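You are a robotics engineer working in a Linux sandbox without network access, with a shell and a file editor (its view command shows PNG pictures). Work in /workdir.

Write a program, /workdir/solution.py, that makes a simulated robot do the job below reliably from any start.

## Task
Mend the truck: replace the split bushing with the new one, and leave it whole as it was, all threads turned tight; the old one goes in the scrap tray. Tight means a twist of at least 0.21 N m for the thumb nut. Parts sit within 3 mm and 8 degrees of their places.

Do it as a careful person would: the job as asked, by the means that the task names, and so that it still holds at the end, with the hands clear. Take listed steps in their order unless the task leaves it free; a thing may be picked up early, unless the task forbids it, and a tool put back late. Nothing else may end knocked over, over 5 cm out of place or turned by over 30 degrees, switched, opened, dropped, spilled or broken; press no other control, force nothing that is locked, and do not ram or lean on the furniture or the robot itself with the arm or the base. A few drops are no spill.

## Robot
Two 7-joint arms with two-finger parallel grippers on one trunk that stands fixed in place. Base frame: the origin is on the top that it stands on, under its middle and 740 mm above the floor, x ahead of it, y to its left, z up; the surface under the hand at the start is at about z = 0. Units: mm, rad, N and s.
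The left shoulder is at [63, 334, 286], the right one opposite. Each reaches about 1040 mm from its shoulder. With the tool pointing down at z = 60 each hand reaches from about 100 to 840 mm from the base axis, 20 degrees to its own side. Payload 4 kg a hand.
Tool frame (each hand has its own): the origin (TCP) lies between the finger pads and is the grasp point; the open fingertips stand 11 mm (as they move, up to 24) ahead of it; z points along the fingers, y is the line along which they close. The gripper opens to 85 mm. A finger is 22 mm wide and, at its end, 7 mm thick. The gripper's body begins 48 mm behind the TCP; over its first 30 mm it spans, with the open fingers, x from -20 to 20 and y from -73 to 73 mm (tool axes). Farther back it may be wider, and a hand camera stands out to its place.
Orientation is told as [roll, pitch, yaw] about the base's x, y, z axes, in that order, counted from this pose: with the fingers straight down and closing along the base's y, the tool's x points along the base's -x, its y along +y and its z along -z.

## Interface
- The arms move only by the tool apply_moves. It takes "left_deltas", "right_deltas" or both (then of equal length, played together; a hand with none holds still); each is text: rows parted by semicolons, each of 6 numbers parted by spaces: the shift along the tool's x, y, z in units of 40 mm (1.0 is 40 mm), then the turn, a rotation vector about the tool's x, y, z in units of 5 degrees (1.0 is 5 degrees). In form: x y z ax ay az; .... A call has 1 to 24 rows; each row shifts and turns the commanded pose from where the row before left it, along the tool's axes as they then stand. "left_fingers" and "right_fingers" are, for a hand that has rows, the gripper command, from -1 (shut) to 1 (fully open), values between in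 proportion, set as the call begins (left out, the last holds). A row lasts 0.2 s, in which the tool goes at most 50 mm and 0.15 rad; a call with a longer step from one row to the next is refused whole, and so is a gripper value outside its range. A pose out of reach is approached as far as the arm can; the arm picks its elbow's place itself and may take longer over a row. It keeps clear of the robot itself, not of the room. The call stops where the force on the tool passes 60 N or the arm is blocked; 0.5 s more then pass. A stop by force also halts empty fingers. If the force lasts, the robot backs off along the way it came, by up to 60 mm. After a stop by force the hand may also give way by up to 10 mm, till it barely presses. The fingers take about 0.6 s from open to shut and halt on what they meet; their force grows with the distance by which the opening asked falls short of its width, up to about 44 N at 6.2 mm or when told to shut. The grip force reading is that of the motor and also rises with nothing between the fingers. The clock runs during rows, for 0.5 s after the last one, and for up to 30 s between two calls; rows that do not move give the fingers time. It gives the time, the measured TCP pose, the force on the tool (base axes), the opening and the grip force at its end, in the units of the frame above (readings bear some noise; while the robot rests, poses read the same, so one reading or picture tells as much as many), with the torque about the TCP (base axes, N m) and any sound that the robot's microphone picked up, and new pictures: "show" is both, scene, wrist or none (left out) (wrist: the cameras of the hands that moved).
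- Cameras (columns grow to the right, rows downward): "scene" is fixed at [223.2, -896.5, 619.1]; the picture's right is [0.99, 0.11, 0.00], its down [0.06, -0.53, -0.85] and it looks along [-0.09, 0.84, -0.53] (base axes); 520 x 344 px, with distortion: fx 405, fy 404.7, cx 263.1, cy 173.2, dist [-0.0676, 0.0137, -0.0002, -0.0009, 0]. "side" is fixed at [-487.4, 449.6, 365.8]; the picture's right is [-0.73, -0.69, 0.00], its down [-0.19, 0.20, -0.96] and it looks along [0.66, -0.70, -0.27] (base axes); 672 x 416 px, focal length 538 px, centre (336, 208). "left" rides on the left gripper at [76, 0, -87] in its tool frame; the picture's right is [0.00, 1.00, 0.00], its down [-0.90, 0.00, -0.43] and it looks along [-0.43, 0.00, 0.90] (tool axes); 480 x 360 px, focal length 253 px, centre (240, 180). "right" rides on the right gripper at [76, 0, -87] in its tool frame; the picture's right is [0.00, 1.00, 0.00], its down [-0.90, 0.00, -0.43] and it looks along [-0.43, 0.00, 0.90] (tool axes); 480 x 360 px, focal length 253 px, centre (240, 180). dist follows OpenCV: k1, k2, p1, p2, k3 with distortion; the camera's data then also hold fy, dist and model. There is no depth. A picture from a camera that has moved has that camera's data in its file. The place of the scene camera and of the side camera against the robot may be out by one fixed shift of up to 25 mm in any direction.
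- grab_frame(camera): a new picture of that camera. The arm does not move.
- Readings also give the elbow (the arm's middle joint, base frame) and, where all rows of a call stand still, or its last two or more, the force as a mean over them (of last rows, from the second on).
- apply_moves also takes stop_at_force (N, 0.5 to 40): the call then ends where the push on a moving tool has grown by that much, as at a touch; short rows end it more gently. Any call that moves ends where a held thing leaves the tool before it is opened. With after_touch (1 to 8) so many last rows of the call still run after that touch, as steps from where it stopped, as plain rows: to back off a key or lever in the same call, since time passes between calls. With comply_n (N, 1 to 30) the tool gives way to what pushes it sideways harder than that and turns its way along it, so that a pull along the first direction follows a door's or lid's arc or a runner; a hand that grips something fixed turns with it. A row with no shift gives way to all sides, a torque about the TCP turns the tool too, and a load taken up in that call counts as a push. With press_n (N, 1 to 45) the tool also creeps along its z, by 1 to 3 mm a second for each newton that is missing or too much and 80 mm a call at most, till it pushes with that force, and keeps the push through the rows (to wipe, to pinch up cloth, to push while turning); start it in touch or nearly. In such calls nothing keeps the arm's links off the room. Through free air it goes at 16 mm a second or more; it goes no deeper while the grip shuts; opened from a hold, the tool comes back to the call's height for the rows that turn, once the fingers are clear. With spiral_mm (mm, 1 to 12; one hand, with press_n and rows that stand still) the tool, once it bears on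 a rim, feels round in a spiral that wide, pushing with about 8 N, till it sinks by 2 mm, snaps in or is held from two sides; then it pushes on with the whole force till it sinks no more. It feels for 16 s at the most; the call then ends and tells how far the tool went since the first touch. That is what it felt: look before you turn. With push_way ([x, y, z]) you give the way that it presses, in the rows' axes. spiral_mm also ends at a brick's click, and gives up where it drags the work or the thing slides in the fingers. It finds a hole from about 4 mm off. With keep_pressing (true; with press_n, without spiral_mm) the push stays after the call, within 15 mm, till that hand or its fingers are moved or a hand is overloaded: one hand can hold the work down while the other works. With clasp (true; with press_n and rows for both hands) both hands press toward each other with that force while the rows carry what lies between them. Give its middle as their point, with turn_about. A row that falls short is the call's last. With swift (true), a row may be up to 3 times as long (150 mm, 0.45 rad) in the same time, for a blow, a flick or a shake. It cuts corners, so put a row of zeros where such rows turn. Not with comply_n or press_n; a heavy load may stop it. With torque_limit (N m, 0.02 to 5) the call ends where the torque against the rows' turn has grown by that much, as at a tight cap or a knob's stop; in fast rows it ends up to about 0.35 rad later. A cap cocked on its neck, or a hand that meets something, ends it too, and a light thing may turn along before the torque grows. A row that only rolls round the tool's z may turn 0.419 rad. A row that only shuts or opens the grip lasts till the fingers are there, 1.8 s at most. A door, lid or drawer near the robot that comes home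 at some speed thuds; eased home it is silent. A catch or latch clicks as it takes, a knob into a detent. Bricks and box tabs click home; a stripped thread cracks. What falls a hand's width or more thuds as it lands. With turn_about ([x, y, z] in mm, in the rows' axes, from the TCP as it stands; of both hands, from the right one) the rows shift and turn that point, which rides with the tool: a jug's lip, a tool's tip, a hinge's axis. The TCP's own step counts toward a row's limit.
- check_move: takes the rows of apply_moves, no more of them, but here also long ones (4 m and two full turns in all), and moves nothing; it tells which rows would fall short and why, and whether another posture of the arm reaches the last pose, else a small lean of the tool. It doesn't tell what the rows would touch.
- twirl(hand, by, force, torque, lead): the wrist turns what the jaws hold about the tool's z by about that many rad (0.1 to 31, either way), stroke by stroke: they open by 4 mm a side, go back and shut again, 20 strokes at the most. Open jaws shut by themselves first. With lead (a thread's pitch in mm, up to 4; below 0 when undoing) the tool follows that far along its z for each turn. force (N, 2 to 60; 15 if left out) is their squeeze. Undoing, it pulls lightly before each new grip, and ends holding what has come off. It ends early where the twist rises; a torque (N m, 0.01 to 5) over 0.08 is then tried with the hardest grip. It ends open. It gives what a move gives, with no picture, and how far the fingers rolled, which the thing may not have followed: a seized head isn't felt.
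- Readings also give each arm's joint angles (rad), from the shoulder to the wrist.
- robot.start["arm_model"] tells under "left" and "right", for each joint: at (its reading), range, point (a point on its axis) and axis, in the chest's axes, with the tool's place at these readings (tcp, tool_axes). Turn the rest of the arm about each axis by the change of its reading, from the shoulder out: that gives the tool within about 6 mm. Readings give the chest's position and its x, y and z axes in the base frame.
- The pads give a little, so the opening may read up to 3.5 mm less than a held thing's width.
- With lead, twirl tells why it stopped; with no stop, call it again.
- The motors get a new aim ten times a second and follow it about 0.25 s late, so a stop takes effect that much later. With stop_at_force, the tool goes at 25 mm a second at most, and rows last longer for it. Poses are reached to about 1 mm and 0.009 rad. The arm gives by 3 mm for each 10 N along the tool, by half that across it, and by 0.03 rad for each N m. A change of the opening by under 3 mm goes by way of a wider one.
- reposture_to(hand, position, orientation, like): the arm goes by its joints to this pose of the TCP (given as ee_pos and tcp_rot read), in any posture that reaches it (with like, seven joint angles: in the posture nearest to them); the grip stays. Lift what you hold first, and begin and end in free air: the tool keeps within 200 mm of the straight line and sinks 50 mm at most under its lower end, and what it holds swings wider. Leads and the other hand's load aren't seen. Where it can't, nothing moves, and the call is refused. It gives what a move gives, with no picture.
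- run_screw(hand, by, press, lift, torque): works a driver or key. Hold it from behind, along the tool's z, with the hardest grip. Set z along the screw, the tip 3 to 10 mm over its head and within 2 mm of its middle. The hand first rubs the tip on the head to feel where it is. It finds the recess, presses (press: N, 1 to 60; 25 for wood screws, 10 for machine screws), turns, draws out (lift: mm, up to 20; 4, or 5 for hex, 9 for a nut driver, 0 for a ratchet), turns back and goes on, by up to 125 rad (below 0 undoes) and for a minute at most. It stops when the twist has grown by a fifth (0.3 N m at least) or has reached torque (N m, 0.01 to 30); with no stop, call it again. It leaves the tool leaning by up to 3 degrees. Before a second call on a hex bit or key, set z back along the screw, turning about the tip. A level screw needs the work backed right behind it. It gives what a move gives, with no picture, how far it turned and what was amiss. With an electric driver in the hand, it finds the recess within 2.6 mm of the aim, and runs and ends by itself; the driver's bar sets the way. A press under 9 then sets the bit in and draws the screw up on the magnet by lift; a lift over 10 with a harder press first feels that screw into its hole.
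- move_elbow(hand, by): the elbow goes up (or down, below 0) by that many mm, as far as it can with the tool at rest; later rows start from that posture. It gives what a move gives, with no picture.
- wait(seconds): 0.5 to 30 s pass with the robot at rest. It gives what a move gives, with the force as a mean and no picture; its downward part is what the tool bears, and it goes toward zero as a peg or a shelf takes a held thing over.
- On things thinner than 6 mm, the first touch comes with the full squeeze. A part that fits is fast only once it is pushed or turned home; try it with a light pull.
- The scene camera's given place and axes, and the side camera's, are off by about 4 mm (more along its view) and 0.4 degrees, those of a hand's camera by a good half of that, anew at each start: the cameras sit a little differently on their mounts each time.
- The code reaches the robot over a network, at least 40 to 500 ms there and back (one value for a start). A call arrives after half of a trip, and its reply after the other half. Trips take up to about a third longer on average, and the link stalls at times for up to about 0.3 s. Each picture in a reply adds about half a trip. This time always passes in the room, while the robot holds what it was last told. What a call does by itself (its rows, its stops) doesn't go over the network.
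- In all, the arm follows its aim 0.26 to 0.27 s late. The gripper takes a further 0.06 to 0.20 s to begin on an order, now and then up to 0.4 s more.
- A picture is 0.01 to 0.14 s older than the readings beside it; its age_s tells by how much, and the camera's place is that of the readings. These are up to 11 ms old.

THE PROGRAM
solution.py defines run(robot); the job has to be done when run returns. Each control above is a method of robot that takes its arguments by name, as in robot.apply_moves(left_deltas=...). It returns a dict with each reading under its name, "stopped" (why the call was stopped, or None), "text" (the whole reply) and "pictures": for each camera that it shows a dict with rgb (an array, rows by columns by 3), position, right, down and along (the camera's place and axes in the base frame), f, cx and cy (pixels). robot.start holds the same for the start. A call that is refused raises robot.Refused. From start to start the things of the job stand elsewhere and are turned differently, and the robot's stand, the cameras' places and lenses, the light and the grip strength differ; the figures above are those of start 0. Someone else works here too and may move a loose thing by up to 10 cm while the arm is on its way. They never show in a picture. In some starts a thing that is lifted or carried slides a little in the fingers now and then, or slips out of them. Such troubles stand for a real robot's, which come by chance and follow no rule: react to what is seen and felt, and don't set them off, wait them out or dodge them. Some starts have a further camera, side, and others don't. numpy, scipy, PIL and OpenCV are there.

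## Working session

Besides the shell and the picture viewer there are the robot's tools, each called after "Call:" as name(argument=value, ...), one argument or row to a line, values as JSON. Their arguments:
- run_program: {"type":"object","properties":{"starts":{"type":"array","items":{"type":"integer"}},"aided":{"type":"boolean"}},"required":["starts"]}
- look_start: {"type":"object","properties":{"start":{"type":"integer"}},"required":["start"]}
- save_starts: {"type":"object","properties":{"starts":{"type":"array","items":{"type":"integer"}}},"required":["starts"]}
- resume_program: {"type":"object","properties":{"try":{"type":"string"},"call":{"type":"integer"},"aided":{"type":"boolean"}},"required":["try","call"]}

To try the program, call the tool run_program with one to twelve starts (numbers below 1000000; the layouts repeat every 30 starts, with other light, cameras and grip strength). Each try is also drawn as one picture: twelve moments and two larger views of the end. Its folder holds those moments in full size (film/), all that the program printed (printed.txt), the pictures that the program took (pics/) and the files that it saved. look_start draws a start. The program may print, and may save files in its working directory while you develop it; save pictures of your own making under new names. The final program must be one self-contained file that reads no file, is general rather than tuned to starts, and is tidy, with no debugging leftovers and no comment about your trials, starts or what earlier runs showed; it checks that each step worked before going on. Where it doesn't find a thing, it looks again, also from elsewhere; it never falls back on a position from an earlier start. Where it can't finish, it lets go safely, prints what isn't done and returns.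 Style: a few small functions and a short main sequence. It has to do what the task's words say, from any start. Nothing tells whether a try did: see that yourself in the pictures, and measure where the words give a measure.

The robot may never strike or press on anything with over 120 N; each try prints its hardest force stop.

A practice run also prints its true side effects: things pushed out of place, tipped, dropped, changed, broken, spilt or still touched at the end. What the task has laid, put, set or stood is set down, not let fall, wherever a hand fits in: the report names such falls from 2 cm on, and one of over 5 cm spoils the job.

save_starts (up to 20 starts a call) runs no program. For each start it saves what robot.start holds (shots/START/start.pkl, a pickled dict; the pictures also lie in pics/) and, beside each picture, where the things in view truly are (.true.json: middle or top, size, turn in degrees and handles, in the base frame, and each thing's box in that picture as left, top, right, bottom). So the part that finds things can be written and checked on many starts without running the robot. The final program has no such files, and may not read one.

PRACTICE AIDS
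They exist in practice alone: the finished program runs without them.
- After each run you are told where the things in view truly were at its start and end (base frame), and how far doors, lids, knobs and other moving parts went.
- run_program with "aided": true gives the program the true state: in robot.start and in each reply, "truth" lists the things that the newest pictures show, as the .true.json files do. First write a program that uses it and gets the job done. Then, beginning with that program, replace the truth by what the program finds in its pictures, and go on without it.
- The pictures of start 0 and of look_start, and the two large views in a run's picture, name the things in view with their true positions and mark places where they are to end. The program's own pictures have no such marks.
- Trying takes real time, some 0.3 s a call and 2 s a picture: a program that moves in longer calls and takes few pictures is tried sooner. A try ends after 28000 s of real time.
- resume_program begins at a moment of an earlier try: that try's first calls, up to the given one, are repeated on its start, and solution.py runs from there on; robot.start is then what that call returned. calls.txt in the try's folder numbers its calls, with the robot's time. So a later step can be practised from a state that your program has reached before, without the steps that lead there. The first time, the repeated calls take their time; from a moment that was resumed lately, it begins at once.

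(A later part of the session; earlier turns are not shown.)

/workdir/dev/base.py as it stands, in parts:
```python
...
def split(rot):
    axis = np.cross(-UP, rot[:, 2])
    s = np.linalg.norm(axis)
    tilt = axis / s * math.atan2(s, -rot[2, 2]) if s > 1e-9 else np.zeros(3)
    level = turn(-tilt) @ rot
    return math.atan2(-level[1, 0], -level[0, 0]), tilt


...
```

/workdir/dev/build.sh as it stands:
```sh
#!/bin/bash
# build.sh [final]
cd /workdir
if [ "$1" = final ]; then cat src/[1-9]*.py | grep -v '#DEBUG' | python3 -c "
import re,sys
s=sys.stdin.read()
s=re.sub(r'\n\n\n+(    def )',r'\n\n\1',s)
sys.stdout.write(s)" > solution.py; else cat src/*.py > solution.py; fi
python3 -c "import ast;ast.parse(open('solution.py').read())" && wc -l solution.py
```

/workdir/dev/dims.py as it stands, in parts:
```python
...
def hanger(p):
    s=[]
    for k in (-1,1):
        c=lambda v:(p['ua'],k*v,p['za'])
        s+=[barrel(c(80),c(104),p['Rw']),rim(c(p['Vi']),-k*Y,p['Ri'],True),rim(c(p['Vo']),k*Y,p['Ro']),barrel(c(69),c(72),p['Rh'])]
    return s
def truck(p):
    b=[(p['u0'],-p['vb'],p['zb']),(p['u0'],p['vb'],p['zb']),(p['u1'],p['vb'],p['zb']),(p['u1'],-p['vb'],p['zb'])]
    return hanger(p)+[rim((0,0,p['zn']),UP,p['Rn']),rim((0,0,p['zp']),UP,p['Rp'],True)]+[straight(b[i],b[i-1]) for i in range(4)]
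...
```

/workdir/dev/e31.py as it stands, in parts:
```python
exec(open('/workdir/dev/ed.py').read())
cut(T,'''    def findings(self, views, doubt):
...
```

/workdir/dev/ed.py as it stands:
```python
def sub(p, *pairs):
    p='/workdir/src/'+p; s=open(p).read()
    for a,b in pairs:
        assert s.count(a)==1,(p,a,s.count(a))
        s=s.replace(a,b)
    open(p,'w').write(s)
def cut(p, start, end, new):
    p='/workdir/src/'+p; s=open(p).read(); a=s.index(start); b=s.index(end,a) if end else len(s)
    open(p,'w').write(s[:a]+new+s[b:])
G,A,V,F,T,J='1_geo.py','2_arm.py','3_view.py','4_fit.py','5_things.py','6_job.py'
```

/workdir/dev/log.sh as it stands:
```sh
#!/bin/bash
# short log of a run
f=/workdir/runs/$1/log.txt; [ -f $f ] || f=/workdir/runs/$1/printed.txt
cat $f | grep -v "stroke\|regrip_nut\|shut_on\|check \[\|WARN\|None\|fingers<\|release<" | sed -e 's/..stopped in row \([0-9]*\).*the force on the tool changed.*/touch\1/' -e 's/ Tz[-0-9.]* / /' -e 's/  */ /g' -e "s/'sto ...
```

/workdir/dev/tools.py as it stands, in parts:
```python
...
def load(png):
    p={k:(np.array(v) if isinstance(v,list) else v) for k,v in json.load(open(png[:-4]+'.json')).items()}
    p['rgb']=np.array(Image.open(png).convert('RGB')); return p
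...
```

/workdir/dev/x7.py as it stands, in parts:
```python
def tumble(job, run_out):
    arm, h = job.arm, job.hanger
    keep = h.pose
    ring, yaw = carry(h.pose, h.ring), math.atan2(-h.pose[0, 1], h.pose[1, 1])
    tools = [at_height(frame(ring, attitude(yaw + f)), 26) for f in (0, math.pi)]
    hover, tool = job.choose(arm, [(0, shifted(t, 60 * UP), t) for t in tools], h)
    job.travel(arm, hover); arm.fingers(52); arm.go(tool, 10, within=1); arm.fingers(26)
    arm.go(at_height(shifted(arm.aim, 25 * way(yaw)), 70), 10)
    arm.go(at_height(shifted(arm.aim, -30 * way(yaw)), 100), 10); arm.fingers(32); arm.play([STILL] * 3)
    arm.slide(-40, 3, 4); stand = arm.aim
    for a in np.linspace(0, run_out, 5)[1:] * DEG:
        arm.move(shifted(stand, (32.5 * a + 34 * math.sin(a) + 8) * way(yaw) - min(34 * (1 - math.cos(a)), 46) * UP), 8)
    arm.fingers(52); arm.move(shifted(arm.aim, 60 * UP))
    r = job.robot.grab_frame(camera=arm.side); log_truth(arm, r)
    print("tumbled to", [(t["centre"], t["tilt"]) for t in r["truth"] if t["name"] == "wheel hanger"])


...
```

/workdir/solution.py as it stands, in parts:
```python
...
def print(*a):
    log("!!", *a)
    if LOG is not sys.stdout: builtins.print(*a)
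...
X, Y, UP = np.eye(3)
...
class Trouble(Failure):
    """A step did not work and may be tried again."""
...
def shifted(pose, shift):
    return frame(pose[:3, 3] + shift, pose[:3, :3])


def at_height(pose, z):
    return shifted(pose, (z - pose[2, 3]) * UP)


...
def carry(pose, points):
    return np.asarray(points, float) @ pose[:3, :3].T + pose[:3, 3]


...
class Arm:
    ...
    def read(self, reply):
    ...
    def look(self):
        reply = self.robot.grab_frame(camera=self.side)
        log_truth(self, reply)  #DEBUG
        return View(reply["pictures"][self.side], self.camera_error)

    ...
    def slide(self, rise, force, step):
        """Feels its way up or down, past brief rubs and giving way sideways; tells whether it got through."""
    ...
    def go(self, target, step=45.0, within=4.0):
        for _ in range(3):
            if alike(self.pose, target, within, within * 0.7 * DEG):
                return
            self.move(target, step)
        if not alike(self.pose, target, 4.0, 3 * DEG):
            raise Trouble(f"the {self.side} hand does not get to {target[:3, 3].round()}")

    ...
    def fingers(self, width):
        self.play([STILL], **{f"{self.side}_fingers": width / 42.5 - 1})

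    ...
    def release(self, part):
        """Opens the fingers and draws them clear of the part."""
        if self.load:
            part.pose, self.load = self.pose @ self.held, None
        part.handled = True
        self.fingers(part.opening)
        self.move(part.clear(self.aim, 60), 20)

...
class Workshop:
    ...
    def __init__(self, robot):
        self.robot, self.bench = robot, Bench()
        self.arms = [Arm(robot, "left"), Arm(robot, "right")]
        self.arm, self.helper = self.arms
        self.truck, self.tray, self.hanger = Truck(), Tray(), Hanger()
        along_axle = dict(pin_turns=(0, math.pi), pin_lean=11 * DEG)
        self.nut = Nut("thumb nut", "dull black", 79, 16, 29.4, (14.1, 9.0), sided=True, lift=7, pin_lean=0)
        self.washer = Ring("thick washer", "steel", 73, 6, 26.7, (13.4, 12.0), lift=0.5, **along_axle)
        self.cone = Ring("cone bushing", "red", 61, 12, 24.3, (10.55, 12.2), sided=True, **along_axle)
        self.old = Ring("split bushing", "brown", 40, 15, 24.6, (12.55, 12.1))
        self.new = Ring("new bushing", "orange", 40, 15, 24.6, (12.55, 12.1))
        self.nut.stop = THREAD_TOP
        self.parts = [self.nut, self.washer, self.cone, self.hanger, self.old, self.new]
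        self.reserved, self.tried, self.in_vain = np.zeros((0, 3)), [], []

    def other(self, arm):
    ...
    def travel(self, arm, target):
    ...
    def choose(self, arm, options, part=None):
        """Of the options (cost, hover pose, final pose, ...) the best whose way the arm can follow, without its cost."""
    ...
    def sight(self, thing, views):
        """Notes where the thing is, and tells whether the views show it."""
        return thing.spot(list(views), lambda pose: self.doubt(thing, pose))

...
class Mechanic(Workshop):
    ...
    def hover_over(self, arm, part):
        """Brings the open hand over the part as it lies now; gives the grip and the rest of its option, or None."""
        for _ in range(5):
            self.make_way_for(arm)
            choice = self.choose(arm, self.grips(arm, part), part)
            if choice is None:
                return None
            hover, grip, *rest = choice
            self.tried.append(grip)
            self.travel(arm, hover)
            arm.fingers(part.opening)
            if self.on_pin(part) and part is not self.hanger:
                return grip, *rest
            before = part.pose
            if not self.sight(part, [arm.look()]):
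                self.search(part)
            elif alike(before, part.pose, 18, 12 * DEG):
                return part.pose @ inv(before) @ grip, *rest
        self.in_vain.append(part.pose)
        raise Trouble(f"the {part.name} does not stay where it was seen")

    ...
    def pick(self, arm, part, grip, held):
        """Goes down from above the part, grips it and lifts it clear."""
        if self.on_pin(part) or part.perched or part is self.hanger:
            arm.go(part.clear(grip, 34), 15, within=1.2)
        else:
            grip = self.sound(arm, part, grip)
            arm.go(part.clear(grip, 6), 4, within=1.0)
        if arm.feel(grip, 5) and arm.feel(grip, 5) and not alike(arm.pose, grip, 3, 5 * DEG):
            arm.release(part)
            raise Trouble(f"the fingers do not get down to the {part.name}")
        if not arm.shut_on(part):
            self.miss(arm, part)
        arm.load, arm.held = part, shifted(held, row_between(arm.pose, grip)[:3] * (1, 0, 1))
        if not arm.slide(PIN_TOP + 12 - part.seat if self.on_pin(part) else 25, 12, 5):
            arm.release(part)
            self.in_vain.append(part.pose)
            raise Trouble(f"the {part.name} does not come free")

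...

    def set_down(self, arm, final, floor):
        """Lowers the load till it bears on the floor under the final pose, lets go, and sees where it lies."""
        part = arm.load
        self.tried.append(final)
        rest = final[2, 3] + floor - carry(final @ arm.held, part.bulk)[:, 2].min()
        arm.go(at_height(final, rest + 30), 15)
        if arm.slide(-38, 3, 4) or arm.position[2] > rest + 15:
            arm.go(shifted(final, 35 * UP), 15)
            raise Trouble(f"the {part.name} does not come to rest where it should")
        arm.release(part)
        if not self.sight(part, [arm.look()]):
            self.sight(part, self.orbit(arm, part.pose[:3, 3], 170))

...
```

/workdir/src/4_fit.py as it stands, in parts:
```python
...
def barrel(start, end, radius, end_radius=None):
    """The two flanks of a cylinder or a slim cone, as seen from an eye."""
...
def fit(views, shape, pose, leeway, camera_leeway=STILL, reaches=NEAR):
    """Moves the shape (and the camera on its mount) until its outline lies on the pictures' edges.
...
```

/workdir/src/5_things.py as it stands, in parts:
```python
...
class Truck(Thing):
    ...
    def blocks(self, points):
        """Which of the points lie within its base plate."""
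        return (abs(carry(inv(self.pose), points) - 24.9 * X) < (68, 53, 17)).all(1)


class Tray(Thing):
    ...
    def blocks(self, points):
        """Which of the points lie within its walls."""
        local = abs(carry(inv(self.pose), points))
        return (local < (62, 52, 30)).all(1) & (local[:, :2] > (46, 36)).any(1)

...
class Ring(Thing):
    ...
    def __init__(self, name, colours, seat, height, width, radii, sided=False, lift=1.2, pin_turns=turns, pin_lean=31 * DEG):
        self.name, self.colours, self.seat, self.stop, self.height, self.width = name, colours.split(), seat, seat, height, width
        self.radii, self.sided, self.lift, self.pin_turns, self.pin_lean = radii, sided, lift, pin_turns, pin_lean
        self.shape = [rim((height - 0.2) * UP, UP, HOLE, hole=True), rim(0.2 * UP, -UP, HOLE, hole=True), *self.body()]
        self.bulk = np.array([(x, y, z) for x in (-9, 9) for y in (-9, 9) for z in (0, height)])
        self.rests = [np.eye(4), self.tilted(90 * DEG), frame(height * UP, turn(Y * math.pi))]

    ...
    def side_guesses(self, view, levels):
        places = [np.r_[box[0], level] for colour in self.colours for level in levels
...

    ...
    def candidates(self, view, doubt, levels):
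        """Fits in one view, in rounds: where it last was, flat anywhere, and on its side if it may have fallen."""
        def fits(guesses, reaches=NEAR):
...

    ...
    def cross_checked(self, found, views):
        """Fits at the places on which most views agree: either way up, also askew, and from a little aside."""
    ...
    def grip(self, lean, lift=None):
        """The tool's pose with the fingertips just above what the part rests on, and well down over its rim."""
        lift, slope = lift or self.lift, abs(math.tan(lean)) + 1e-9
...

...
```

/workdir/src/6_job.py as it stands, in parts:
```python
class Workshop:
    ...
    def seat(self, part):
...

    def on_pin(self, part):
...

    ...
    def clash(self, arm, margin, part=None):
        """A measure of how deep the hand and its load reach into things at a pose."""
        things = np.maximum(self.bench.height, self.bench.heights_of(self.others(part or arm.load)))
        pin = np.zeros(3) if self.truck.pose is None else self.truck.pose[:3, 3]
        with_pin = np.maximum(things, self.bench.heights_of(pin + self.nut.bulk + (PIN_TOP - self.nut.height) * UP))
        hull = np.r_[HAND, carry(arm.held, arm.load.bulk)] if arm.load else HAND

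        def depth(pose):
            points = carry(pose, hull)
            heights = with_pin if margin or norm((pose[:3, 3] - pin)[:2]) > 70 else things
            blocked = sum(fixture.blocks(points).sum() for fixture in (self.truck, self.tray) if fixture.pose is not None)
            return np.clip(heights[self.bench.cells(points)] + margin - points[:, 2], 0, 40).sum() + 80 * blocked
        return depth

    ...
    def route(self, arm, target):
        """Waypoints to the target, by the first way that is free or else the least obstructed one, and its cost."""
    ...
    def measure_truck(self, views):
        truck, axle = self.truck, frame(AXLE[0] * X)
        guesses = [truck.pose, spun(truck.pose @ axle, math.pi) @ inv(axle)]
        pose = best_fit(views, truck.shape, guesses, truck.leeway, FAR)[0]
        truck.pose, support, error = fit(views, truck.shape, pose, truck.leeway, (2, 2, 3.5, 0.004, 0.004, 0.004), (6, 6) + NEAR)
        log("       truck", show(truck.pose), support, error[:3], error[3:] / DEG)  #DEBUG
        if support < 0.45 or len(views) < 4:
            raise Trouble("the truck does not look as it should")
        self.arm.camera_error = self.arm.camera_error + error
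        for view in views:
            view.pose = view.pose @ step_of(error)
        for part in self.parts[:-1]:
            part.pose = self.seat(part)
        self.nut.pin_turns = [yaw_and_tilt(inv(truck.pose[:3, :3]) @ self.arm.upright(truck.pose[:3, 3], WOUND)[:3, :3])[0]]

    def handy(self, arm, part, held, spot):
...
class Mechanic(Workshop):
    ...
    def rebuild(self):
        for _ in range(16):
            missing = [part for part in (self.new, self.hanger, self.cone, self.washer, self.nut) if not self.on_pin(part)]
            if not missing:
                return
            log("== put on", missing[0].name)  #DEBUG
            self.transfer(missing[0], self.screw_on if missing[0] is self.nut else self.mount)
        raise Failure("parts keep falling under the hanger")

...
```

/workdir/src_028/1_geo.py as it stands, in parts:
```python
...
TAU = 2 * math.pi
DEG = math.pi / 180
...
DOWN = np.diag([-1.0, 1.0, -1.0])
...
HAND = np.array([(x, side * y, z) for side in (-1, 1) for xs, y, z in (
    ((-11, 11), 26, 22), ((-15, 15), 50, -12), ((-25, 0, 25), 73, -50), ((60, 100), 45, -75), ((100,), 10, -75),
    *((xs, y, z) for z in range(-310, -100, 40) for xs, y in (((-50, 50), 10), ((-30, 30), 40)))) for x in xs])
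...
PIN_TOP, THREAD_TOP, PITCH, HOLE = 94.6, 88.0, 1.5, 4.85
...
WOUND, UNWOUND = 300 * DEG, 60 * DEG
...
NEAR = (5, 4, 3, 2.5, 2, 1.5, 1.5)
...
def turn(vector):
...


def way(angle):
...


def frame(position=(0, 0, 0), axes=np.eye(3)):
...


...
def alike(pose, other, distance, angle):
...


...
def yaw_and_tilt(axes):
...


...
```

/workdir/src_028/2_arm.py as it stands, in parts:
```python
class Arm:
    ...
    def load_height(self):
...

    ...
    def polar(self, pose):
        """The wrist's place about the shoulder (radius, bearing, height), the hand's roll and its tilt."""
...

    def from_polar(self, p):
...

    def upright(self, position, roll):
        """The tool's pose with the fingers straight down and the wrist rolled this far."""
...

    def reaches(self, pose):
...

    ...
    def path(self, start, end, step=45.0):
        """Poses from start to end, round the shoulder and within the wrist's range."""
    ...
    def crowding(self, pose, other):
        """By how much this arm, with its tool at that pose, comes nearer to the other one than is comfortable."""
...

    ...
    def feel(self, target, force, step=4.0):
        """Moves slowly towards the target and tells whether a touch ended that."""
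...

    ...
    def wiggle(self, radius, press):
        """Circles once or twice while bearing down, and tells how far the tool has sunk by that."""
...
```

```bash
cd /workdir; bash dev/log.sh 034_start142 | sed -n '/take off wheel hanger/,$p' | grep -v '^[0-9. ]*settle' | cut -c1-150 | head -36; echo; bash dev/log.sh 034_start109 | sed -n '/tumbled to/,$p' | grep -v '^[0-9. ]*settle\|look' | cut -c1-150 | sed -n '/pick</,$p' | head -24
```

```text
== take off wheel hanger
 chosen, cost 31, clash 0 0 top 153 legs 3 way 0
 272.8 travel<hover_over l 3 [177.6 39.7 154.3] e[-1.6 -0.5 0.9] y90.0 t0.1 F[-0.4 0. 0.1] w42.3 
 275.9 travel<hover_over l 12 [ 211.9 -149.7 152.9] e[-0.2 1.1 -0.5] y-0.2 t12.7 F[0.6 0.1 0. ] w42.3 
 277.0 travel<hover_over l 2 [ 212.7 -150.6 123.3] e[ 0.6 0.2 -0.1] y-0.2 t12.7 F[-0.4 -1.1 -0.5] w42.3 
 look new[211, -436, 18]y8t0 hanger[165, -150, 66]y-89t3 cone[179, 41, 6]y3t0 washer[299, -240, 3]y-165t0 nut[20, -141, 8]y109t0 split[140, -150, 48]y
 find wheel hanger in 1: [0.78, 0.77, 0.64] [ 140.5 -150.4 55.3] [-0.2 2.5 0.3]
 279.8 pick<take l 3 [ 209.6 -149.6 95.8] e[0.9 0.3 0.5] y0.4 t15.0 F[0.4 0. 0. ] w35.9 
 282.5 pick<take l 10 [ 201.5 -150.5 61.7] e[ 1.6 -0.5 -0.8] y0.4 t15.0 F[ 1. -0.1 -0.6] w35.8 
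 286.7 slide<pick l 12 [ 201. -150.5 114.2] e[ 0.5 -1. 0.4] y0.3 t15.1 F[-0.5 0. -4. ] w23.9 H[32.8 -0.2 20.4]t3 
 chosen, cost 250, clash 0 0 top 114 legs 1 way -23
 chosen, cost 50, clash 0 0 top 144 legs 3 way -0
 289.4 travel<park l 2 [ 201.5 -150.4 143.1] e[ 0.9 -0.6 -0.8] y0.3 t15.1 F[-0.7 -0.1 -4.5] w23.9 H[32.1 -0.3 21.2]t3 
 291.3 travel<park l 6 [346.3 -19.6 143. ] e[ 0.1 0.4 -0.9] y-0.0 t11.3 F[ 0.5 -0.1 -3.8] w23.9 H[32.1 -0.4 21.1]t24 
 292.6 travel<park l 3 [347.2 -21.8 76.7] e[ 1. -1.8 -0.4] y-0.0 t11.4 F[ 0.2 -0.1 -3.5] w23.9 H[31.9 -0.2 20.8]t24 
 293.7 set_down<park l 2 [346.8 -21.1 68.6] e[ 0.6 -1.1 -0.2] y-0.0 t11.4 F[-0.1 0. -4.3] w23.9 H[31.5 0.1 20.8]t24 
 295.6 slide<set_down l 11 [346.5 -20.1 56.1] e[ 0.1 0.2 25.4] y0.1 t11.5 F[ 0.2 0.3 -4.7] w23.9 H[32.4 0.3 21.1]t24 touch6
 296.7 slide<set_down l 8 [346.9 -20.8 56. ] e[ 0.3 -0.8 25.3] y-0.0 t11.3 F[-0.2 -1. -5.2] w23.9 H[31.7 -0.2 21.2]t24 touch2
 298.0 set_down<park l 3 [346.3 -20. 76.6] e[ 0.1 -0. -0.5] y0.0 t11.9 F[ 0.7 0.4 -4.4] w23.9 H[32.4 -0.1 21.4]t25 
!! Trying again: the wheel hanger does not come to rest where it should.
 chosen, cost 55, clash 0 0 top 77 legs 3 way -0
 300.6 travel<park l 2 [346.9 19.7 77.3] e[ 0.7 -0.3 0.2] y-0.0 t11.6 F[-0.4 0.3 -4.9] w23.9 H[31.9 0.3 21.3]t25 
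 301.7 set_down<park l 2 [344.8 20.4 68.3] e[-1.4 0.4 -0.5] y-0.0 t11.6 F[ 0. 0.3 -4.4] w23.9 H[31.8 -0.4 21.3]t25 
 303.5 slide<set_down l 11 [345. 20.8 56. ] e[-0.8 0.6 25.4] y-0.0 t11.6 F[-0.4 0.3 -4.1] w23.9 H[31.9 0.2 21. ]t25 touch5
 304.6 slide<set_down l 8 [345. 20.3 55.7] e[ 0.1 -0.6 25.1] y-0.0 t11.5 F[-0.1 0.5 -2.4] w23.9 H[32. -0.2 21.8]t24 touch2
 305.9 set_down<park l 3 [346.1 21.1 77.1] e[-0.1 1.1 0. ] y-0.1 t11.6 F[ 0.1 -0.1 -4.8] w23.9 H[32. -0.3 21.1]t25 
!! Trying again: the wheel hanger does not come to rest where it should.
 chosen, cost 56, clash 0 0 top 77 legs 3 way 0
 308.8 travel<park l 3 [344.9 -60.3 76.2] e[-1.3 -0.3 -0.9] y-0.1 t11.6 F[ 0.6 0.9 -4.3] w23.9 H[31.8 0.1 21.2]t25 
 309.9 set_down<park l 2 [345.8 -60.2 68.7] e[-0.4 -0.2 -0.1] y-0.1 t11.6 F[-0.4 -0.3 -4.6] w23.9 H[31.6 0. 20.7]t25 
 311.6 slide<set_down l 11 [346.8 -60. 56.1] e[ 0.8 0.2 25.3] y-0.1 t11.6 F[-0.9 0.1 -4.8] w23.9 H[32.7 -0.2 20.9]t25 touch5
 312.8 slide<set_down l 8 [346.6 -60.6 55.6] e[ 0.1 -0.6 24.8] y-0.1 t11.5 F[-1.1 -0.3 -3. ] w23.9 H[32.6 -0.5 21.5]t25 touch2
 314.1 set_down<park l 3 [345.8 -58.7 77.1] e[-0.4 1.3 0. ] y-0.1 t11.5 F[-0.6 0.6 -3.9] w23.9 H[31.7 -0.5 21.2]t25 
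!! Trying again: the wheel hanger does not come to rest where it should.
 chosen, cost 60, clash 0 0 top 77 legs 3 way 0
 317.8 travel<park l 5 [326. 97.4 76.6] e[-0.2 -2.6 -0.5] y0.3 t11.4 F[ 0. 0. -4.4] w23.9 H[31.9 -0.2 21.7]t24 

 435.5 pick<take r 3 [287.6 -84.4 60.3] e[ 0.4 -0.4 0.3] y-118.6 t0.8 F[-0.8 -0.2 0. ] w52.4 
 438.5 pick<take r 10 [286.6 -82.8 26.5] e[-0.8 0.8 0.5] y-118.6 t0.8 F[ 0.6 -0.8 0.1] w52.4 
 442.2 slide<pick r 7 [287. -82.1 51.4] e[-0.4 1. 0.2] y-118.6 t0.9 F[ 0.7 -0.3 -1.7] w35.5 H[-23.9 0.3 19. ]t177 
 444.6 turn_over<park r 7 [287.7 -82.5 109.9] e[ 0.5 0.3 -0.1] y-118.6 t0.9 F[-1.2 -0.4 -4.7] w35.5 H[-1.7 3.1 37.9]t114 
 chosen, cost 76, clash 0 0 top 114 legs 3 way -0
 451.2 travel<turn_over r 9 [279.2 -79.6 114.4] e[-0.7 0.4 0.7] y-179.9 t0.9 F[-0.4 1.1 -4.1] w35.5 H[-1.8 3.4 38.4]t114 
 454.3 slide<turn_over r 13 [279.4 -79.6 110.3] e[-0.4 0.3 42.4] y-179.8 t0.9 F[-0.3 -0.5 -4.6] w34.6 H[-0. 7.4 40.3]t109 touch3
 455.5 slide<turn_over r 12 [279.9 -79.4 110. ] e[ 0.6 0.4 42.1] y-179.8 t0.9 F[ 1. -0.6 -3.5] w34.6 H[ 0.5 7.7 40. ]t109 touch2
!! Trying again: the wheel hanger does not come to stand on its wheels.
 chosen, cost 68, clash 0 0 top 114 legs 3 way 0
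 463.6 travel<turn_over r 12 [ 238.8 -180.4 114.6] e[-1.2 -0.5 0.9] y90.2 t1.0 F[-1.1 -0.4 -3.8] w34.6 H[-0.1 7.7 40.6]t110 
 466.4 travel<turn_over r 0 [ 240.1 -180.3 114.1] e[ 0.5 -0.3 0.1] y89.9 t0.9 F[ 0.2 -0.2 -4.5] w34.6 H[-0.9 7.1 40.1]t110 
 469.1 slide<turn_over r 13 [ 240.5 -180.2 109.4] e[ 0.9 -0.3 41.4] y89.9 t0.7 F[-0.3 -0.5 -3. ] w34.6 H[-0.7 6.7 40.4]t111 touch3
 470.7 slide<turn_over r 12 [ 240.5 -180. 103.9] e[ 0.1 0.3 35.9] y89.8 t0.9 F[ 0.7 -1.4 -2.7] w34.7 H[-1.6 5.7 40.9]t113 touch4
 472.0 slide<turn_over r 10 [ 239.4 -180.5 103. ] e[-1.3 -0.1 35. ] y89.8 t0.8 F[ 0. 0.1 -2.3] w35.1 H[-2.1 5.5 42. ]t114 touch2
 473.2 turn_over<park r 2 [ 239.1 -179.3 113.4] e[-0.9 0.6 -0.3] y90.4 t0.9 F[ 0.1 0.1 -4.6] w34.7 H[-1. 6.9 43.4]t111 
!! Trying again: the wheel hanger does not come to stand on its wheels.
 chosen, cost 70, clash 0 0 top 114 legs 3 way 0
 479.4 travel<turn_over r 2 [ 239.3 -139.4 111.9] e[-0.7 0.5 -1.8] y90.2 t0.9 F[-0.1 -0.4 -3.5] w34.7 H[-1.1 6.3 42.9]t110 
 481.8 slide<turn_over r 13 [ 239.5 -139.5 112.2] e[ 0. 0.3 45. ] y90.2 t1.0 F[ 0. 0.7 -3.3] w34.7 H[-1.3 6.4 43.2]t110 touch2
!! Trying again: the wheel hanger does not come to stand on its wheels.
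 chosen, cost 77, clash 0 0 top 114 legs 3 way 0
 488.7 travel<turn_over r 2 [ 239.8 -100.1 114.2] e[-0.2 -0.2 0.5] y90.2 t0.9 F[-0.3 -0.6 -2.2] w34.7 H[ 3.2 6.9 43.2]t102 
 491.5 slide<turn_over r 13 [ 240.9 -100.2 107.8] e[ 1.1 -0.4 39.9] y90.3 t0.9 F[-0.2 0.1 -3.8] w34.7 H[ 2. 4.9 45.8]t104 touch4
```

```bash
cd /workdir && cat > dev/e32.py <<'E'
exec(open('/workdir/dev/ed.py').read())
cut(J,'''    def set_down(self, arm, final, floor):''','''        arm.release(part)
        if not self.sight(part, [arm.look()]):''','''    def touch_down(self, arm, final, force):
        """Lowers the load till it bears; a touch well above the final pose counts only if it recurs elsewhere."""
        self.tried.append(final)
        arm.go(shifted(final, 30 * UP), 15)
        touched = not arm.slide(-38, force, 4)
        before, self.early = self.early, arm.position[2] - final[2, 3]
        if not touched or self.early > max(15, before + 4):
            arm.go(shifted(final, 40 * UP), 15)
            raise Trouble(f"the {arm.load.name} does not come to rest where it should")

    def set_down(self, arm, final, floor):
        """Sets the load on the floor under the final pose, lets go, and sees where it lies."""
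        part = arm.load
        self.touch_down(arm, shifted(final, (floor - carry(final @ arm.held, part.bulk)[:, 2].min()) * UP), 3)
''')
sub(J,('''        self.tried.append(final)
        self.travel(arm, hover)
        arm.fingers(hanger.width - 3.3)
        if arm.slide(-46, 3, 4) or arm.position[2] > final[2, 3] + 12:
            arm.go(hover, 15)
            raise Trouble(f"the {hanger.name} does not come to stand on its wheels")
        spot, stand = final @ arm.held @ inv(hanger.lying), arm.aim
''','''        self.travel(arm, hover)
        arm.fingers(hanger.width - 3.3)
        self.touch_down(arm, shifted(final, -4 * UP), 7)
        spot, stand = final @ arm.held @ inv(hanger.lying), at_height(arm.aim, final[2, 3] - 2)
'''),
('''        self.reserved, self.tried, self.in_vain = np.zeros((0, 3)), [], []
''','''        self.reserved, self.tried, self.in_vain, self.early = np.zeros((0, 3)), [], [], 0.0
'''))
s=open('/workdir/dev/x7.py').read()
s=s.replace("    hover, tool = job.choose(arm, [(0, shifted(t, 60 * UP), t) for t in tools], h)\n","    c = job.choose(arm, [(0, shifted(t, 60 * UP), t) for t in tools], h)\n    if c is None: return print('cannot tumble')\n    hover, tool = c\n")
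open('/workdir/dev/x7.py','w').write(s)
E
python3 dev/e32.py && bash dev/build.sh && cat src/*.py dev/x7.py > solution.py
```

```text
1526 solution.py
```

Call:
run_program(
  starts=[142,109,111,106],
  aided=true,
)

```text
start 142: the program ran to its end; ended at 502 s after 281 calls; force stops 0; side effects: none; picture: runs/035_start142/film.png
truly, at the start (base frame, mm): new bushing middle [211.0, -436.0, 18.0], turned 8.0 degrees; wheel hanger middle [164.0, -150.0, 67.0], turned -90.0 degrees; cone bushing middle [140.0, -150.0, 67.0], turned -90.0 degrees; thick washer middle [140.0, -150.0, 76.0], turned -90.0 degrees; thumb nut middle [140.0, -150.0, 87.0], turned -90.0 degrees; truck scrap top [120.0, 180.0, 4.0], turned -90.0 degrees; leaflet middle [489.0, -159.0, 133.0], turned -93.0 degrees; peg board middle [196.0, -502.0, 11.0], turned -99.0 degrees
truly, at the end (base frame, mm): new bushing middle [211.0, -436.0, 18.0], turned 8.0 degrees; wheel hanger middle [165.0, -150.0, 66.0], turned -90.0 degrees; cone bushing middle [302.0, -281.0, 6.0], turned -177.0 degrees; thick washer middle [261.0, 120.0, 3.0], turned -58.0 degrees; thumb nut middle [180.0, 40.0, 8.0], turned 49.0 degrees; split bushing middle [140.0, -150.0, 48.0], turned -90.0 degrees; truck scrap top [120.0, 180.0, 4.0], turned -90.0 degrees; leaflet middle [489.0, -159.0, 133.0], turned -93.0 degrees; scrap tray middle [120.0, 180.0, 14.0], turned -90.0 degrees; peg board middle [196.0, -502.0, 11.0], turned -99.0 degrees
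tumbled to [([304.0, -80.0, 41.0], 99)]
mounted in 152.60000000000002

start 109: the program ran to its end; ended at 578 s after 297 calls; force stops 0; side effects: none; picture: runs/035_start109/film.png
truly, at the start (base frame, mm): new bushing middle [407.0, -621.0, 18.0], turned -113.0 degrees; wheel hanger middle [293.0, -344.0, 67.0], turned -45.0 degrees; cone bushing middle [276.0, -361.0, 67.0], turned -45.0 degrees; thick washer middle [276.0, -361.0, 76.0], turned -45.0 degrees; thumb nut middle [276.0, -361.0, 87.0], turned -45.0 degrees; split bushing middle [276.0, -361.0, 48.0], turned -45.0 degrees; truck scrap top [28.0, -141.0, 4.0], turned -45.0 degrees; leaflet middle [578.0, -190.0, 133.0], turned -60.0 degrees; peg board middle [407.0, -631.0, 11.0], turned -51.0 degrees; sun stick middle [262.0, 106.0, 9.0], turned -134.0 degrees
truly, at the end (base frame, mm): new bushing middle [407.0, -621.0, 18.0], turned -113.0 degrees; wheel hanger middle [294.0, -343.0, 66.0], turned -45.0 degrees; cone bushing middle [540.0, -539.0, 6.0], turned -28.0 degrees; thick washer middle [380.0, -499.0, 3.0], turned -29.0 degrees; thumb nut middle [279.0, -500.0, 8.0], turned 133.0 degrees; split bushing middle [276.0, -361.0, 48.0], turned -46.0 degrees; truck scrap top [28.0, -141.0, 4.0], turned -45.0 degrees; leaflet middle [578.0, -190.0, 133.0], turned -60.0 degrees; sun stick middle [262.0, 106.0, 9.0], turned -134.0 degrees; peg board middle [407.0, -631.0, 11.0], turned -51.0 degrees; scrap tray middle [28.0, -141.0, 14.0], turned -45.0 degrees
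tumbled to [([290.0, -178.0, 41.0], 99)]
mounted in 175.5

start 111: the program ran to its end; ended at 427 s after 263 calls; force stops 0; side effects: none; picture: runs/035_start111/film.png
truly, at the start (base frame, mm): new bushing middle [190.0, -355.0, 8.0], turned 15.0 degrees; wheel hanger middle [164.0, -150.0, 67.0], turned -90.0 degrees; cone bushing middle [140.0, -150.0, 67.0], turned -90.0 degrees; thick washer middle [140.0, -150.0, 76.0], turned -90.0 degrees; thumb nut middle [140.0, -150.0, 87.0], turned -90.0 degrees; split bushing middle [140.0, -150.0, 48.0], turned -90.0 degrees; truck scrap top [120.0, 180.0, 4.0], turned -90.0 degrees; leaflet middle [466.0, -223.0, 133.0], turned -78.0 degrees; peg board middle [160.0, -500.0, 11.0], turned -90.0 degrees
truly, at the end (base frame, mm): new bushing middle [190.0, -355.0, 8.0], turned 15.0 degrees; wheel hanger middle [165.0, -150.0, 66.0], turned -90.0 degrees; cone bushing middle [300.0, -240.0, 6.0], turned 123.0 degrees; thick washer middle [140.0, 40.0, 3.0], turned -58.0 degrees; thumb nut middle [19.0, -140.0, 8.0], turned 109.0 degrees; split bushing middle [140.0, -150.0, 48.0], turned -90.0 degrees; truck scrap top [120.0, 180.0, 4.0], turned -90.0 degrees; leaflet middle [466.0, -223.0, 133.0], turned -78.0 degrees; scrap tray middle [120.0, 180.0, 14.0], turned -90.0 degrees; peg board middle [160.0, -500.0, 11.0], turned -90.0 degrees
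tumbled to [([290.0, 120.0, 39.0], 135)]
mounted in 103.5

start 106: the program ran to its end; ended at 470 s after 283 calls; force stops 0; side effects: none; picture: runs/035_start106/film.png
truly, at the start (base frame, mm): new bushing middle [569.0, -433.0, 18.0], turned -15.0 degrees; wheel hanger middle [293.0, -344.0, 67.0], turned -45.0 degrees; cone bushing middle [276.0, -361.0, 67.0], turned -45.0 degrees; thick washer middle [276.0, -361.0, 76.0], turned -45.0 degrees; thumb nut middle [276.0, -361.0, 87.0], turned -45.0 degrees; split bushing middle [276.0, -361.0, 48.0], turned -45.0 degrees; truck scrap top [28.0, -141.0, 4.0], turned -45.0 degrees; leaflet middle [389.0, -139.0, 133.0], turned -45.0 degrees; peg board middle [611.0, -499.0, 11.0], turned -24.0 degrees; sun stick middle [262.0, 106.0, 9.0], turned -134.0 degrees
truly, at the end (base frame, mm): new bushing middle [569.0, -433.0, 18.0], turned -15.0 degrees; wheel hanger middle [293.0, -343.0, 66.0], turned -45.0 degrees; cone bushing middle [579.0, -661.0, 6.0], turned -51.0 degrees; thick washer middle [380.0, -641.0, 3.0], turned -56.0 degrees; thumb nut middle [480.0, -639.0, 8.0], turned 177.0 degrees; split bushing middle [276.0, -361.0, 48.0], turned -45.0 degrees; truck scrap top [28.0, -141.0, 4.0], turned -45.0 degrees; leaflet middle [389.0, -139.0, 133.0], turned -45.0 degrees; sun stick middle [262.0, 106.0, 9.0], turned -134.0 degrees; scrap tray middle [28.0, -141.0, 14.0], turned -45.0 degrees; peg board middle [611.0, -499.0, 11.0], turned -24.0 degrees
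tumbled to [([340.0, -458.0, 31.0], 171)]
mounted in 115.89999999999998
```

```bash
cd /workdir && cp -r src src_035 && awk 'length>120 && !/#DEBUG/ {print FILENAME":"FNR": "$0}' src/[1-6]*.py | sed 's/^src\///; s/_[a-z]*\.py//'
```

```text
2:58:         return next((at_height(pose, h) for h in np.arange(z, pose[2, 3], -15) if self.reaches(at_height(pose, h))), pose)
2:186:         like = [mirror * bearing, math.pi / 2 - upper, 0, upper - fore, 0, math.pi / 2 + fore, mirror * (roll - math.pi)]
2:189:             self.read(self.robot.reposture_to(hand=self.side, position=self.aim[:3, 3].tolist(), orientation=angles.tolist(), like=like))
4:27:         flanks = [line + radii * (sine * towards + side * math.sqrt(1 - sine**2) * across / distance) for side in (-1, 1)]
4:101:             step = np.linalg.solve(slopes.T @ (trust[:, None] * slopes) + np.eye(12), slopes.T @ (trust * gaps) - change)
5:51:         edges += [barrel(middle + 80 * out, middle + 104 * out, 32.5), barrel(middle + 67 * out, middle + 70 * out, 10.4),
5:207:     def __init__(self, name, colours, seat, height, width, radii, sided=False, lift=1.2, pin_turns=turns, pin_lean=31 * DEG):
5:208:         self.name, self.colours, self.seat, self.stop, self.height, self.width = name, colours.split(), seat, seat, height, width
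5:276:             yield [(pose, support - 0.08, view) for pose, support, _ in fits(self.side_guesses(view, levels[::4]), (7,) + NEAR)]
5:280:             found = [result for view in views for results in self.candidates(view, doubt, self.levels) for result in results]
5:301:         votes = sum(np.max(near * [support * (seer is view) for _, support, seer in found], axis=1, initial=0) for view in views)
5:331:         return [(lean, turns, inv(self.grip(lean))) for lean in np.array([0, 5, -5, 10, -10, 20, -20, 30, -30, 45]) * DEG]
5:340:         return fit([view], self.shape, shifted(expected, faces[0] - top[:3, 3]), (1, 0.5, 0.3, 0, 0.02, 0), reaches=NEAR[2:])[0]
6:32:         return self.on_pin(self.hanger) and -35 < along < 100 and 14 < abs(across) + abs(along) and abs(across) < 135 and height < 45
6:50:             blocked = sum(fixture.blocks(points).sum() for fixture in (self.truck, self.tray) if fixture.pose is not None)
6:62:             bends = [at_height(arm.from_polar(np.r_[min(polar[0], radius), polar[1:]]), z) for polar in map(arm.polar, ends)]
6:72:             clash = max(depth(pose) + 10 * arm.crowding(pose, other) for leg in zip(route, route[1:]) for pose in arm.path(*leg, 30))
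6:88:         """Of the options (cost, hover pose, final pose, ...) the best whose way the arm can follow, without its cost."""
6:137:         """How unlikely the thing is to be there: on another part, off the bare table, or where it was sought in vain."""
6:146:         taken = [part.pose for part in self.parts if part is not thing and part.pose is not None and not self.on_pin(part)]
6:216:         truck.pose, support, error = fit(views, truck.shape, pose, truck.leeway, (2, 2, 3.5, 0.004, 0.004, 0.004), (6, 6) + NEAR)
6:225:         self.nut.pin_turns = [yaw_and_tilt(inv(truck.pose[:3, :3]) @ self.arm.upright(truck.pose[:3, 3], WOUND)[:3, :3])[0]]
6:252:         spots = ((cost, frame(place, turn(UP * yaw))) for cost, place, yaw in sorted(options, key=lambda option: option[0]))
6:264:         """Options for gripping the part where it is, each with its pose in the hand and whether it fits the kingpin so."""
6:359:         """Takes the part and puts it away, anew after each trouble; one that may be under the hanger is only dug out."""
6:396:             missing = [part for part in (self.new, self.hanger, self.cone, self.washer, self.nut) if not self.on_pin(part)]
6:422:         """Rated poses level with this one over the kingpin: a ring is raised and lowered beside the truck, if it can be."""
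6:476:             arm.go(at_height(shifted(seat, math.sqrt(0.8 * i) * way(2.4 * i)), PIN_TOP + 3) @ inv(arm.held), 4, within=1.0)
6:478:             if not touched or arm.load_height() < PIN_TOP - 3 or arm.load is not self.hanger and arm.wiggle(2, 3.5) > 1.8:
6:502:         raise Trouble(f"the {part.name} " + ("has slid in the fingers" if seen is None else "does not go down the kingpin"))
6:508:         if part is self.hanger and not (self.sight(part, [self.arm.look()]) and alike(part.pose, self.seat(part), 3.5, 6.5 * DEG)):
```

```bash
cd /workdir && cat > dev/e33.py <<'E'
exec(open('/workdir/dev/ed.py').read())
sub(A,
('''        return next((at_height(pose, h) for h in np.arange(z, pose[2, 3], -15) if self.reaches(at_height(pose, h))), pose)
''','''        return next(filter(self.reaches, (at_height(pose, h) for h in np.arange(z, pose[2, 3], -15))), pose)
'''),
('''        like = [mirror * bearing, math.pi / 2 - upper, 0, upper - fore, 0, math.pi / 2 + fore, mirror * (roll - math.pi)]
        angles = Rotation.from_matrix(self.aim[:3, :3] @ DOWN).as_euler("xyz")
''','''        like = [mirror * bearing, TAU / 4 - upper, 0, upper - fore, 0, TAU / 4 + fore, mirror * (roll - math.pi)]
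        place, angles = self.aim[:3, 3].tolist(), Rotation.from_matrix(self.aim[:3, :3] @ DOWN).as_euler("xyz").tolist()
'''),
('position=self.aim[:3, 3].tolist(), orientation=angles.tolist(), like','position=place, orientation=angles, like'))
sub(F,
('''        flanks = [line + radii * (sine * towards + side * math.sqrt(1 - sine**2) * across / distance) for side in (-1, 1)]
''','''        aside = math.sqrt(1 - sine**2) * across / distance
        flanks = [line + radii * (sine * towards + side * aside) for side in (-1, 1)]
'''),
('''            step = np.linalg.solve(slopes.T @ (trust[:, None] * slopes) + np.eye(12), slopes.T @ (trust * gaps) - change)
''','''            step = np.linalg.solve((slopes.T * trust) @ slopes + np.eye(12), slopes.T @ (trust * gaps) - change)
'''))
sub(T,
('''        edges += [barrel(middle + 80 * out, middle + 104 * out, 32.5), barrel(middle + 67 * out, middle + 70 * out, 10.4),
''','''        edges += [barrel(middle + 80 * out, middle + 104 * out, 32.5),
                  barrel(middle + 67 * out, middle + 70 * out, 10.4),
'''),
('''    def __init__(self, name, colours, seat, height, width, radii, sided=False, lift=1.2, pin_turns=turns, pin_lean=31 * DEG):
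        self.name, self.colours, self.seat, self.stop, self.height, self.width = name, colours.split(), seat, seat, height, width
        self.radii, self.sided, self.lift, self.pin_turns, self.pin_lean = radii, sided, lift, pin_turns, pin_lean
''','''    def __init__(self, name, colours, seat, height, width, radii, sided=False, lift=1.2,
                 pin_turns=turns, pin_lean=31 * DEG):
        """Radii: of its top and its foot; lift: of the fingertips; pin_...: how the hand may stand at the kingpin."""
        self.name, self.colours, self.seat, self.stop = name, colours.split(), seat, seat
        self.height, self.width, self.radii, self.sided = height, width, radii, sided
        self.lift, self.pin_turns, self.pin_lean = lift, pin_turns, pin_lean
'''),
('''            yield [(pose, support - 0.08, view) for pose, support, _ in fits(self.side_guesses(view, levels[::4]), (7,) + NEAR)]
''','''            on_side = fits(self.side_guesses(view, levels[::4]), (7,) + NEAR)
            yield [(pose, support - 0.08, view) for pose, support, _ in on_side]
'''),
('''            found = [result for view in views for results in self.candidates(view, doubt, self.levels) for result in results]
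            return self.cross_checked(found, views)
''','''            rounds = [results for view in views for results in self.candidates(view, doubt, self.levels)]
            return self.cross_checked(sum(rounds, []), views)
'''),
('''        votes = sum(np.max(near * [support * (seer is view) for _, support, seer in found], axis=1, initial=0) for view in views)
''','''        votes = sum(np.max(near * [support * (seer is view) for _, support, seer in found], axis=1, initial=0)
                    for view in views)
'''),
('''        return [(lean, turns, inv(self.grip(lean))) for lean in np.array([0, 5, -5, 10, -10, 20, -20, 30, -30, 45]) * DEG]
''','''        leans = np.array([0, 5, -5, 10, -10, 20, -20, 30, -30, 45]) * DEG
        return [(lean, turns, inv(self.grip(lean))) for lean in leans]
'''),
('''        return fit([view], self.shape, shifted(expected, faces[0] - top[:3, 3]), (1, 0.5, 0.3, 0, 0.02, 0), reaches=NEAR[2:])[0]
''','''        guess = shifted(expected, faces[0] - top[:3, 3])
        return fit([view], self.shape, guess, (1, 0.5, 0.3, 0, 0.02, 0), reaches=NEAR[2:])[0]
'''))
sub(J,
('''        return self.on_pin(self.hanger) and -35 < along < 100 and 14 < abs(across) + abs(along) and abs(across) < 135 and height < 45
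''','''        covered = -35 < along < 100 and abs(across) < 135 and height < 45
        return self.on_pin(self.hanger) and covered and abs(across) + abs(along) > 14
'''),
('''        hull = np.r_[HAND, carry(arm.held, arm.load.bulk)] if arm.load else HAND
''','''        hull = np.r_[HAND, carry(arm.held, arm.load.bulk)] if arm.load else HAND
        fixtures = [fixture for fixture in (self.truck, self.tray) if fixture.pose is not None]
'''),
('sum(fixture.blocks(points).sum() for fixture in (self.truck, self.tray) if fixture.pose is not None)','sum(fixture.blocks(points).sum() for fixture in fixtures)'),
('''            bends = [at_height(arm.from_polar(np.r_[min(polar[0], radius), polar[1:]]), z) for polar in map(arm.polar, ends)]
''','''            bends = [at_height(arm.from_polar(np.r_[min(p[0], radius), p[1:]]), z) for p in map(arm.polar, ends)]
'''),
('''            clash = max(depth(pose) + 10 * arm.crowding(pose, other) for leg in zip(route, route[1:]) for pose in arm.path(*leg, 30))
''','''            poses = [pose for leg in zip(route, route[1:]) for pose in arm.path(*leg, 30)]
            clash = max(depth(pose) + 10 * arm.crowding(pose, other) for pose in poses)
'''),
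('"""Of the options (cost, hover pose, final pose, ...) the best whose way the arm can follow, without its cost."""','"""The best of the options (cost, hover pose, final pose, ...) that the arm can follow, without its cost."""'),
('"""How unlikely the thing is to be there: on another part, off the bare table, or where it was sought in vain."""','"""How unlikely the thing is to be there: on another part, off the table, or where it was sought in vain."""'),
('''        taken = [part.pose for part in self.parts if part is not thing and part.pose is not None and not self.on_pin(part)]
''','''        taken = [part.pose for part in self.parts
                 if part is not thing and part.pose is not None and not self.on_pin(part)]
'''),
('''        truck.pose, support, error = fit(views, truck.shape, pose, truck.leeway, (2, 2, 3.5, 0.004, 0.004, 0.004), (6, 6) + NEAR)
''','''        camera_leeway = (2, 2, 3.5, 0.004, 0.004, 0.004)
        truck.pose, support, error = fit(views, truck.shape, pose, truck.leeway, camera_leeway, (6, 6) + NEAR)
'''),
('''        self.nut.pin_turns = [yaw_and_tilt(inv(truck.pose[:3, :3]) @ self.arm.upright(truck.pose[:3, 3], WOUND)[:3, :3])[0]]
''','''        wound = inv(truck.pose) @ self.arm.upright(truck.pose[:3, 3], WOUND)
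        self.nut.pin_turns = [yaw_and_tilt(wound[:3, :3])[0]]
'''),
('''        spots = ((cost, frame(place, turn(UP * yaw))) for cost, place, yaw in sorted(options, key=lambda option: option[0]))
''','''        options.sort(key=lambda option: option[0])
        spots = ((cost, frame(place, turn(UP * yaw))) for cost, place, yaw in options)
'''),
('"""Options for gripping the part where it is, each with its pose in the hand and whether it fits the kingpin so."""','"""Options for gripping the part, each with its pose in the hand and whether it fits the kingpin so."""'),
('"""Takes the part and puts it away, anew after each trouble; one that may be under the hanger is only dug out."""','"""Takes the part and puts it away, anew after each trouble; one under the hanger is only dug out."""'),
('''        for _ in range(16):
            missing = [part for part in (self.new, self.hanger, self.cone, self.washer, self.nut) if not self.on_pin(part)]
''','''        stack = (self.new, self.hanger, self.cone, self.washer, self.nut)
        for _ in range(16):
            missing = [part for part in stack if not self.on_pin(part)]
'''),
('"""Rated poses level with this one over the kingpin: a ring is raised and lowered beside the truck, if it can be."""','"""Rated poses level with this one over the kingpin: a ring is best raised and lowered beside the truck."""'),
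('''            arm.go(at_height(shifted(seat, math.sqrt(0.8 * i) * way(2.4 * i)), PIN_TOP + 3) @ inv(arm.held), 4, within=1.0)
            touched = arm.feel(shifted(arm.aim, -8 * UP), 4, step=1.2)
            if not touched or arm.load_height() < PIN_TOP - 3 or arm.load is not self.hanger and arm.wiggle(2, 3.5) > 1.8:
                return True
''','''            above = at_height(shifted(seat, math.sqrt(0.8 * i) * way(2.4 * i)), PIN_TOP + 3)
            arm.go(above @ inv(arm.held), 4, within=1.0)
            if not arm.feel(shifted(arm.aim, -8 * UP), 4, step=1.2) or arm.load_height() < PIN_TOP - 3:
                return True
            if arm.load is not self.hanger and arm.wiggle(2, 3.5) > 1.8:
                return True
'''),
('''        raise Trouble(f"the {part.name} " + ("has slid in the fingers" if seen is None else "does not go down the kingpin"))
''','''        fault = "has slid in the fingers" if seen is None else "does not go down the kingpin"
        raise Trouble(f"the {part.name} {fault}")
'''),
('''        part.pose = self.seat(part)
        if part is self.hanger and not (self.sight(part, [self.arm.look()]) and alike(part.pose, self.seat(part), 3.5, 6.5 * DEG)):
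''','''        part.pose = seat = self.seat(part)
        if part is self.hanger and not (self.sight(part, [self.arm.look()]) and alike(part.pose, seat, 3.5, 6.5 * DEG)):
'''))
E
python3 dev/e33.py && awk 'length>120 && !/#DEBUG/ {print FILENAME":"FNR": "$0}' src/[1-6]*.py; bash dev/build.sh
```

```text
1546 solution.py
```

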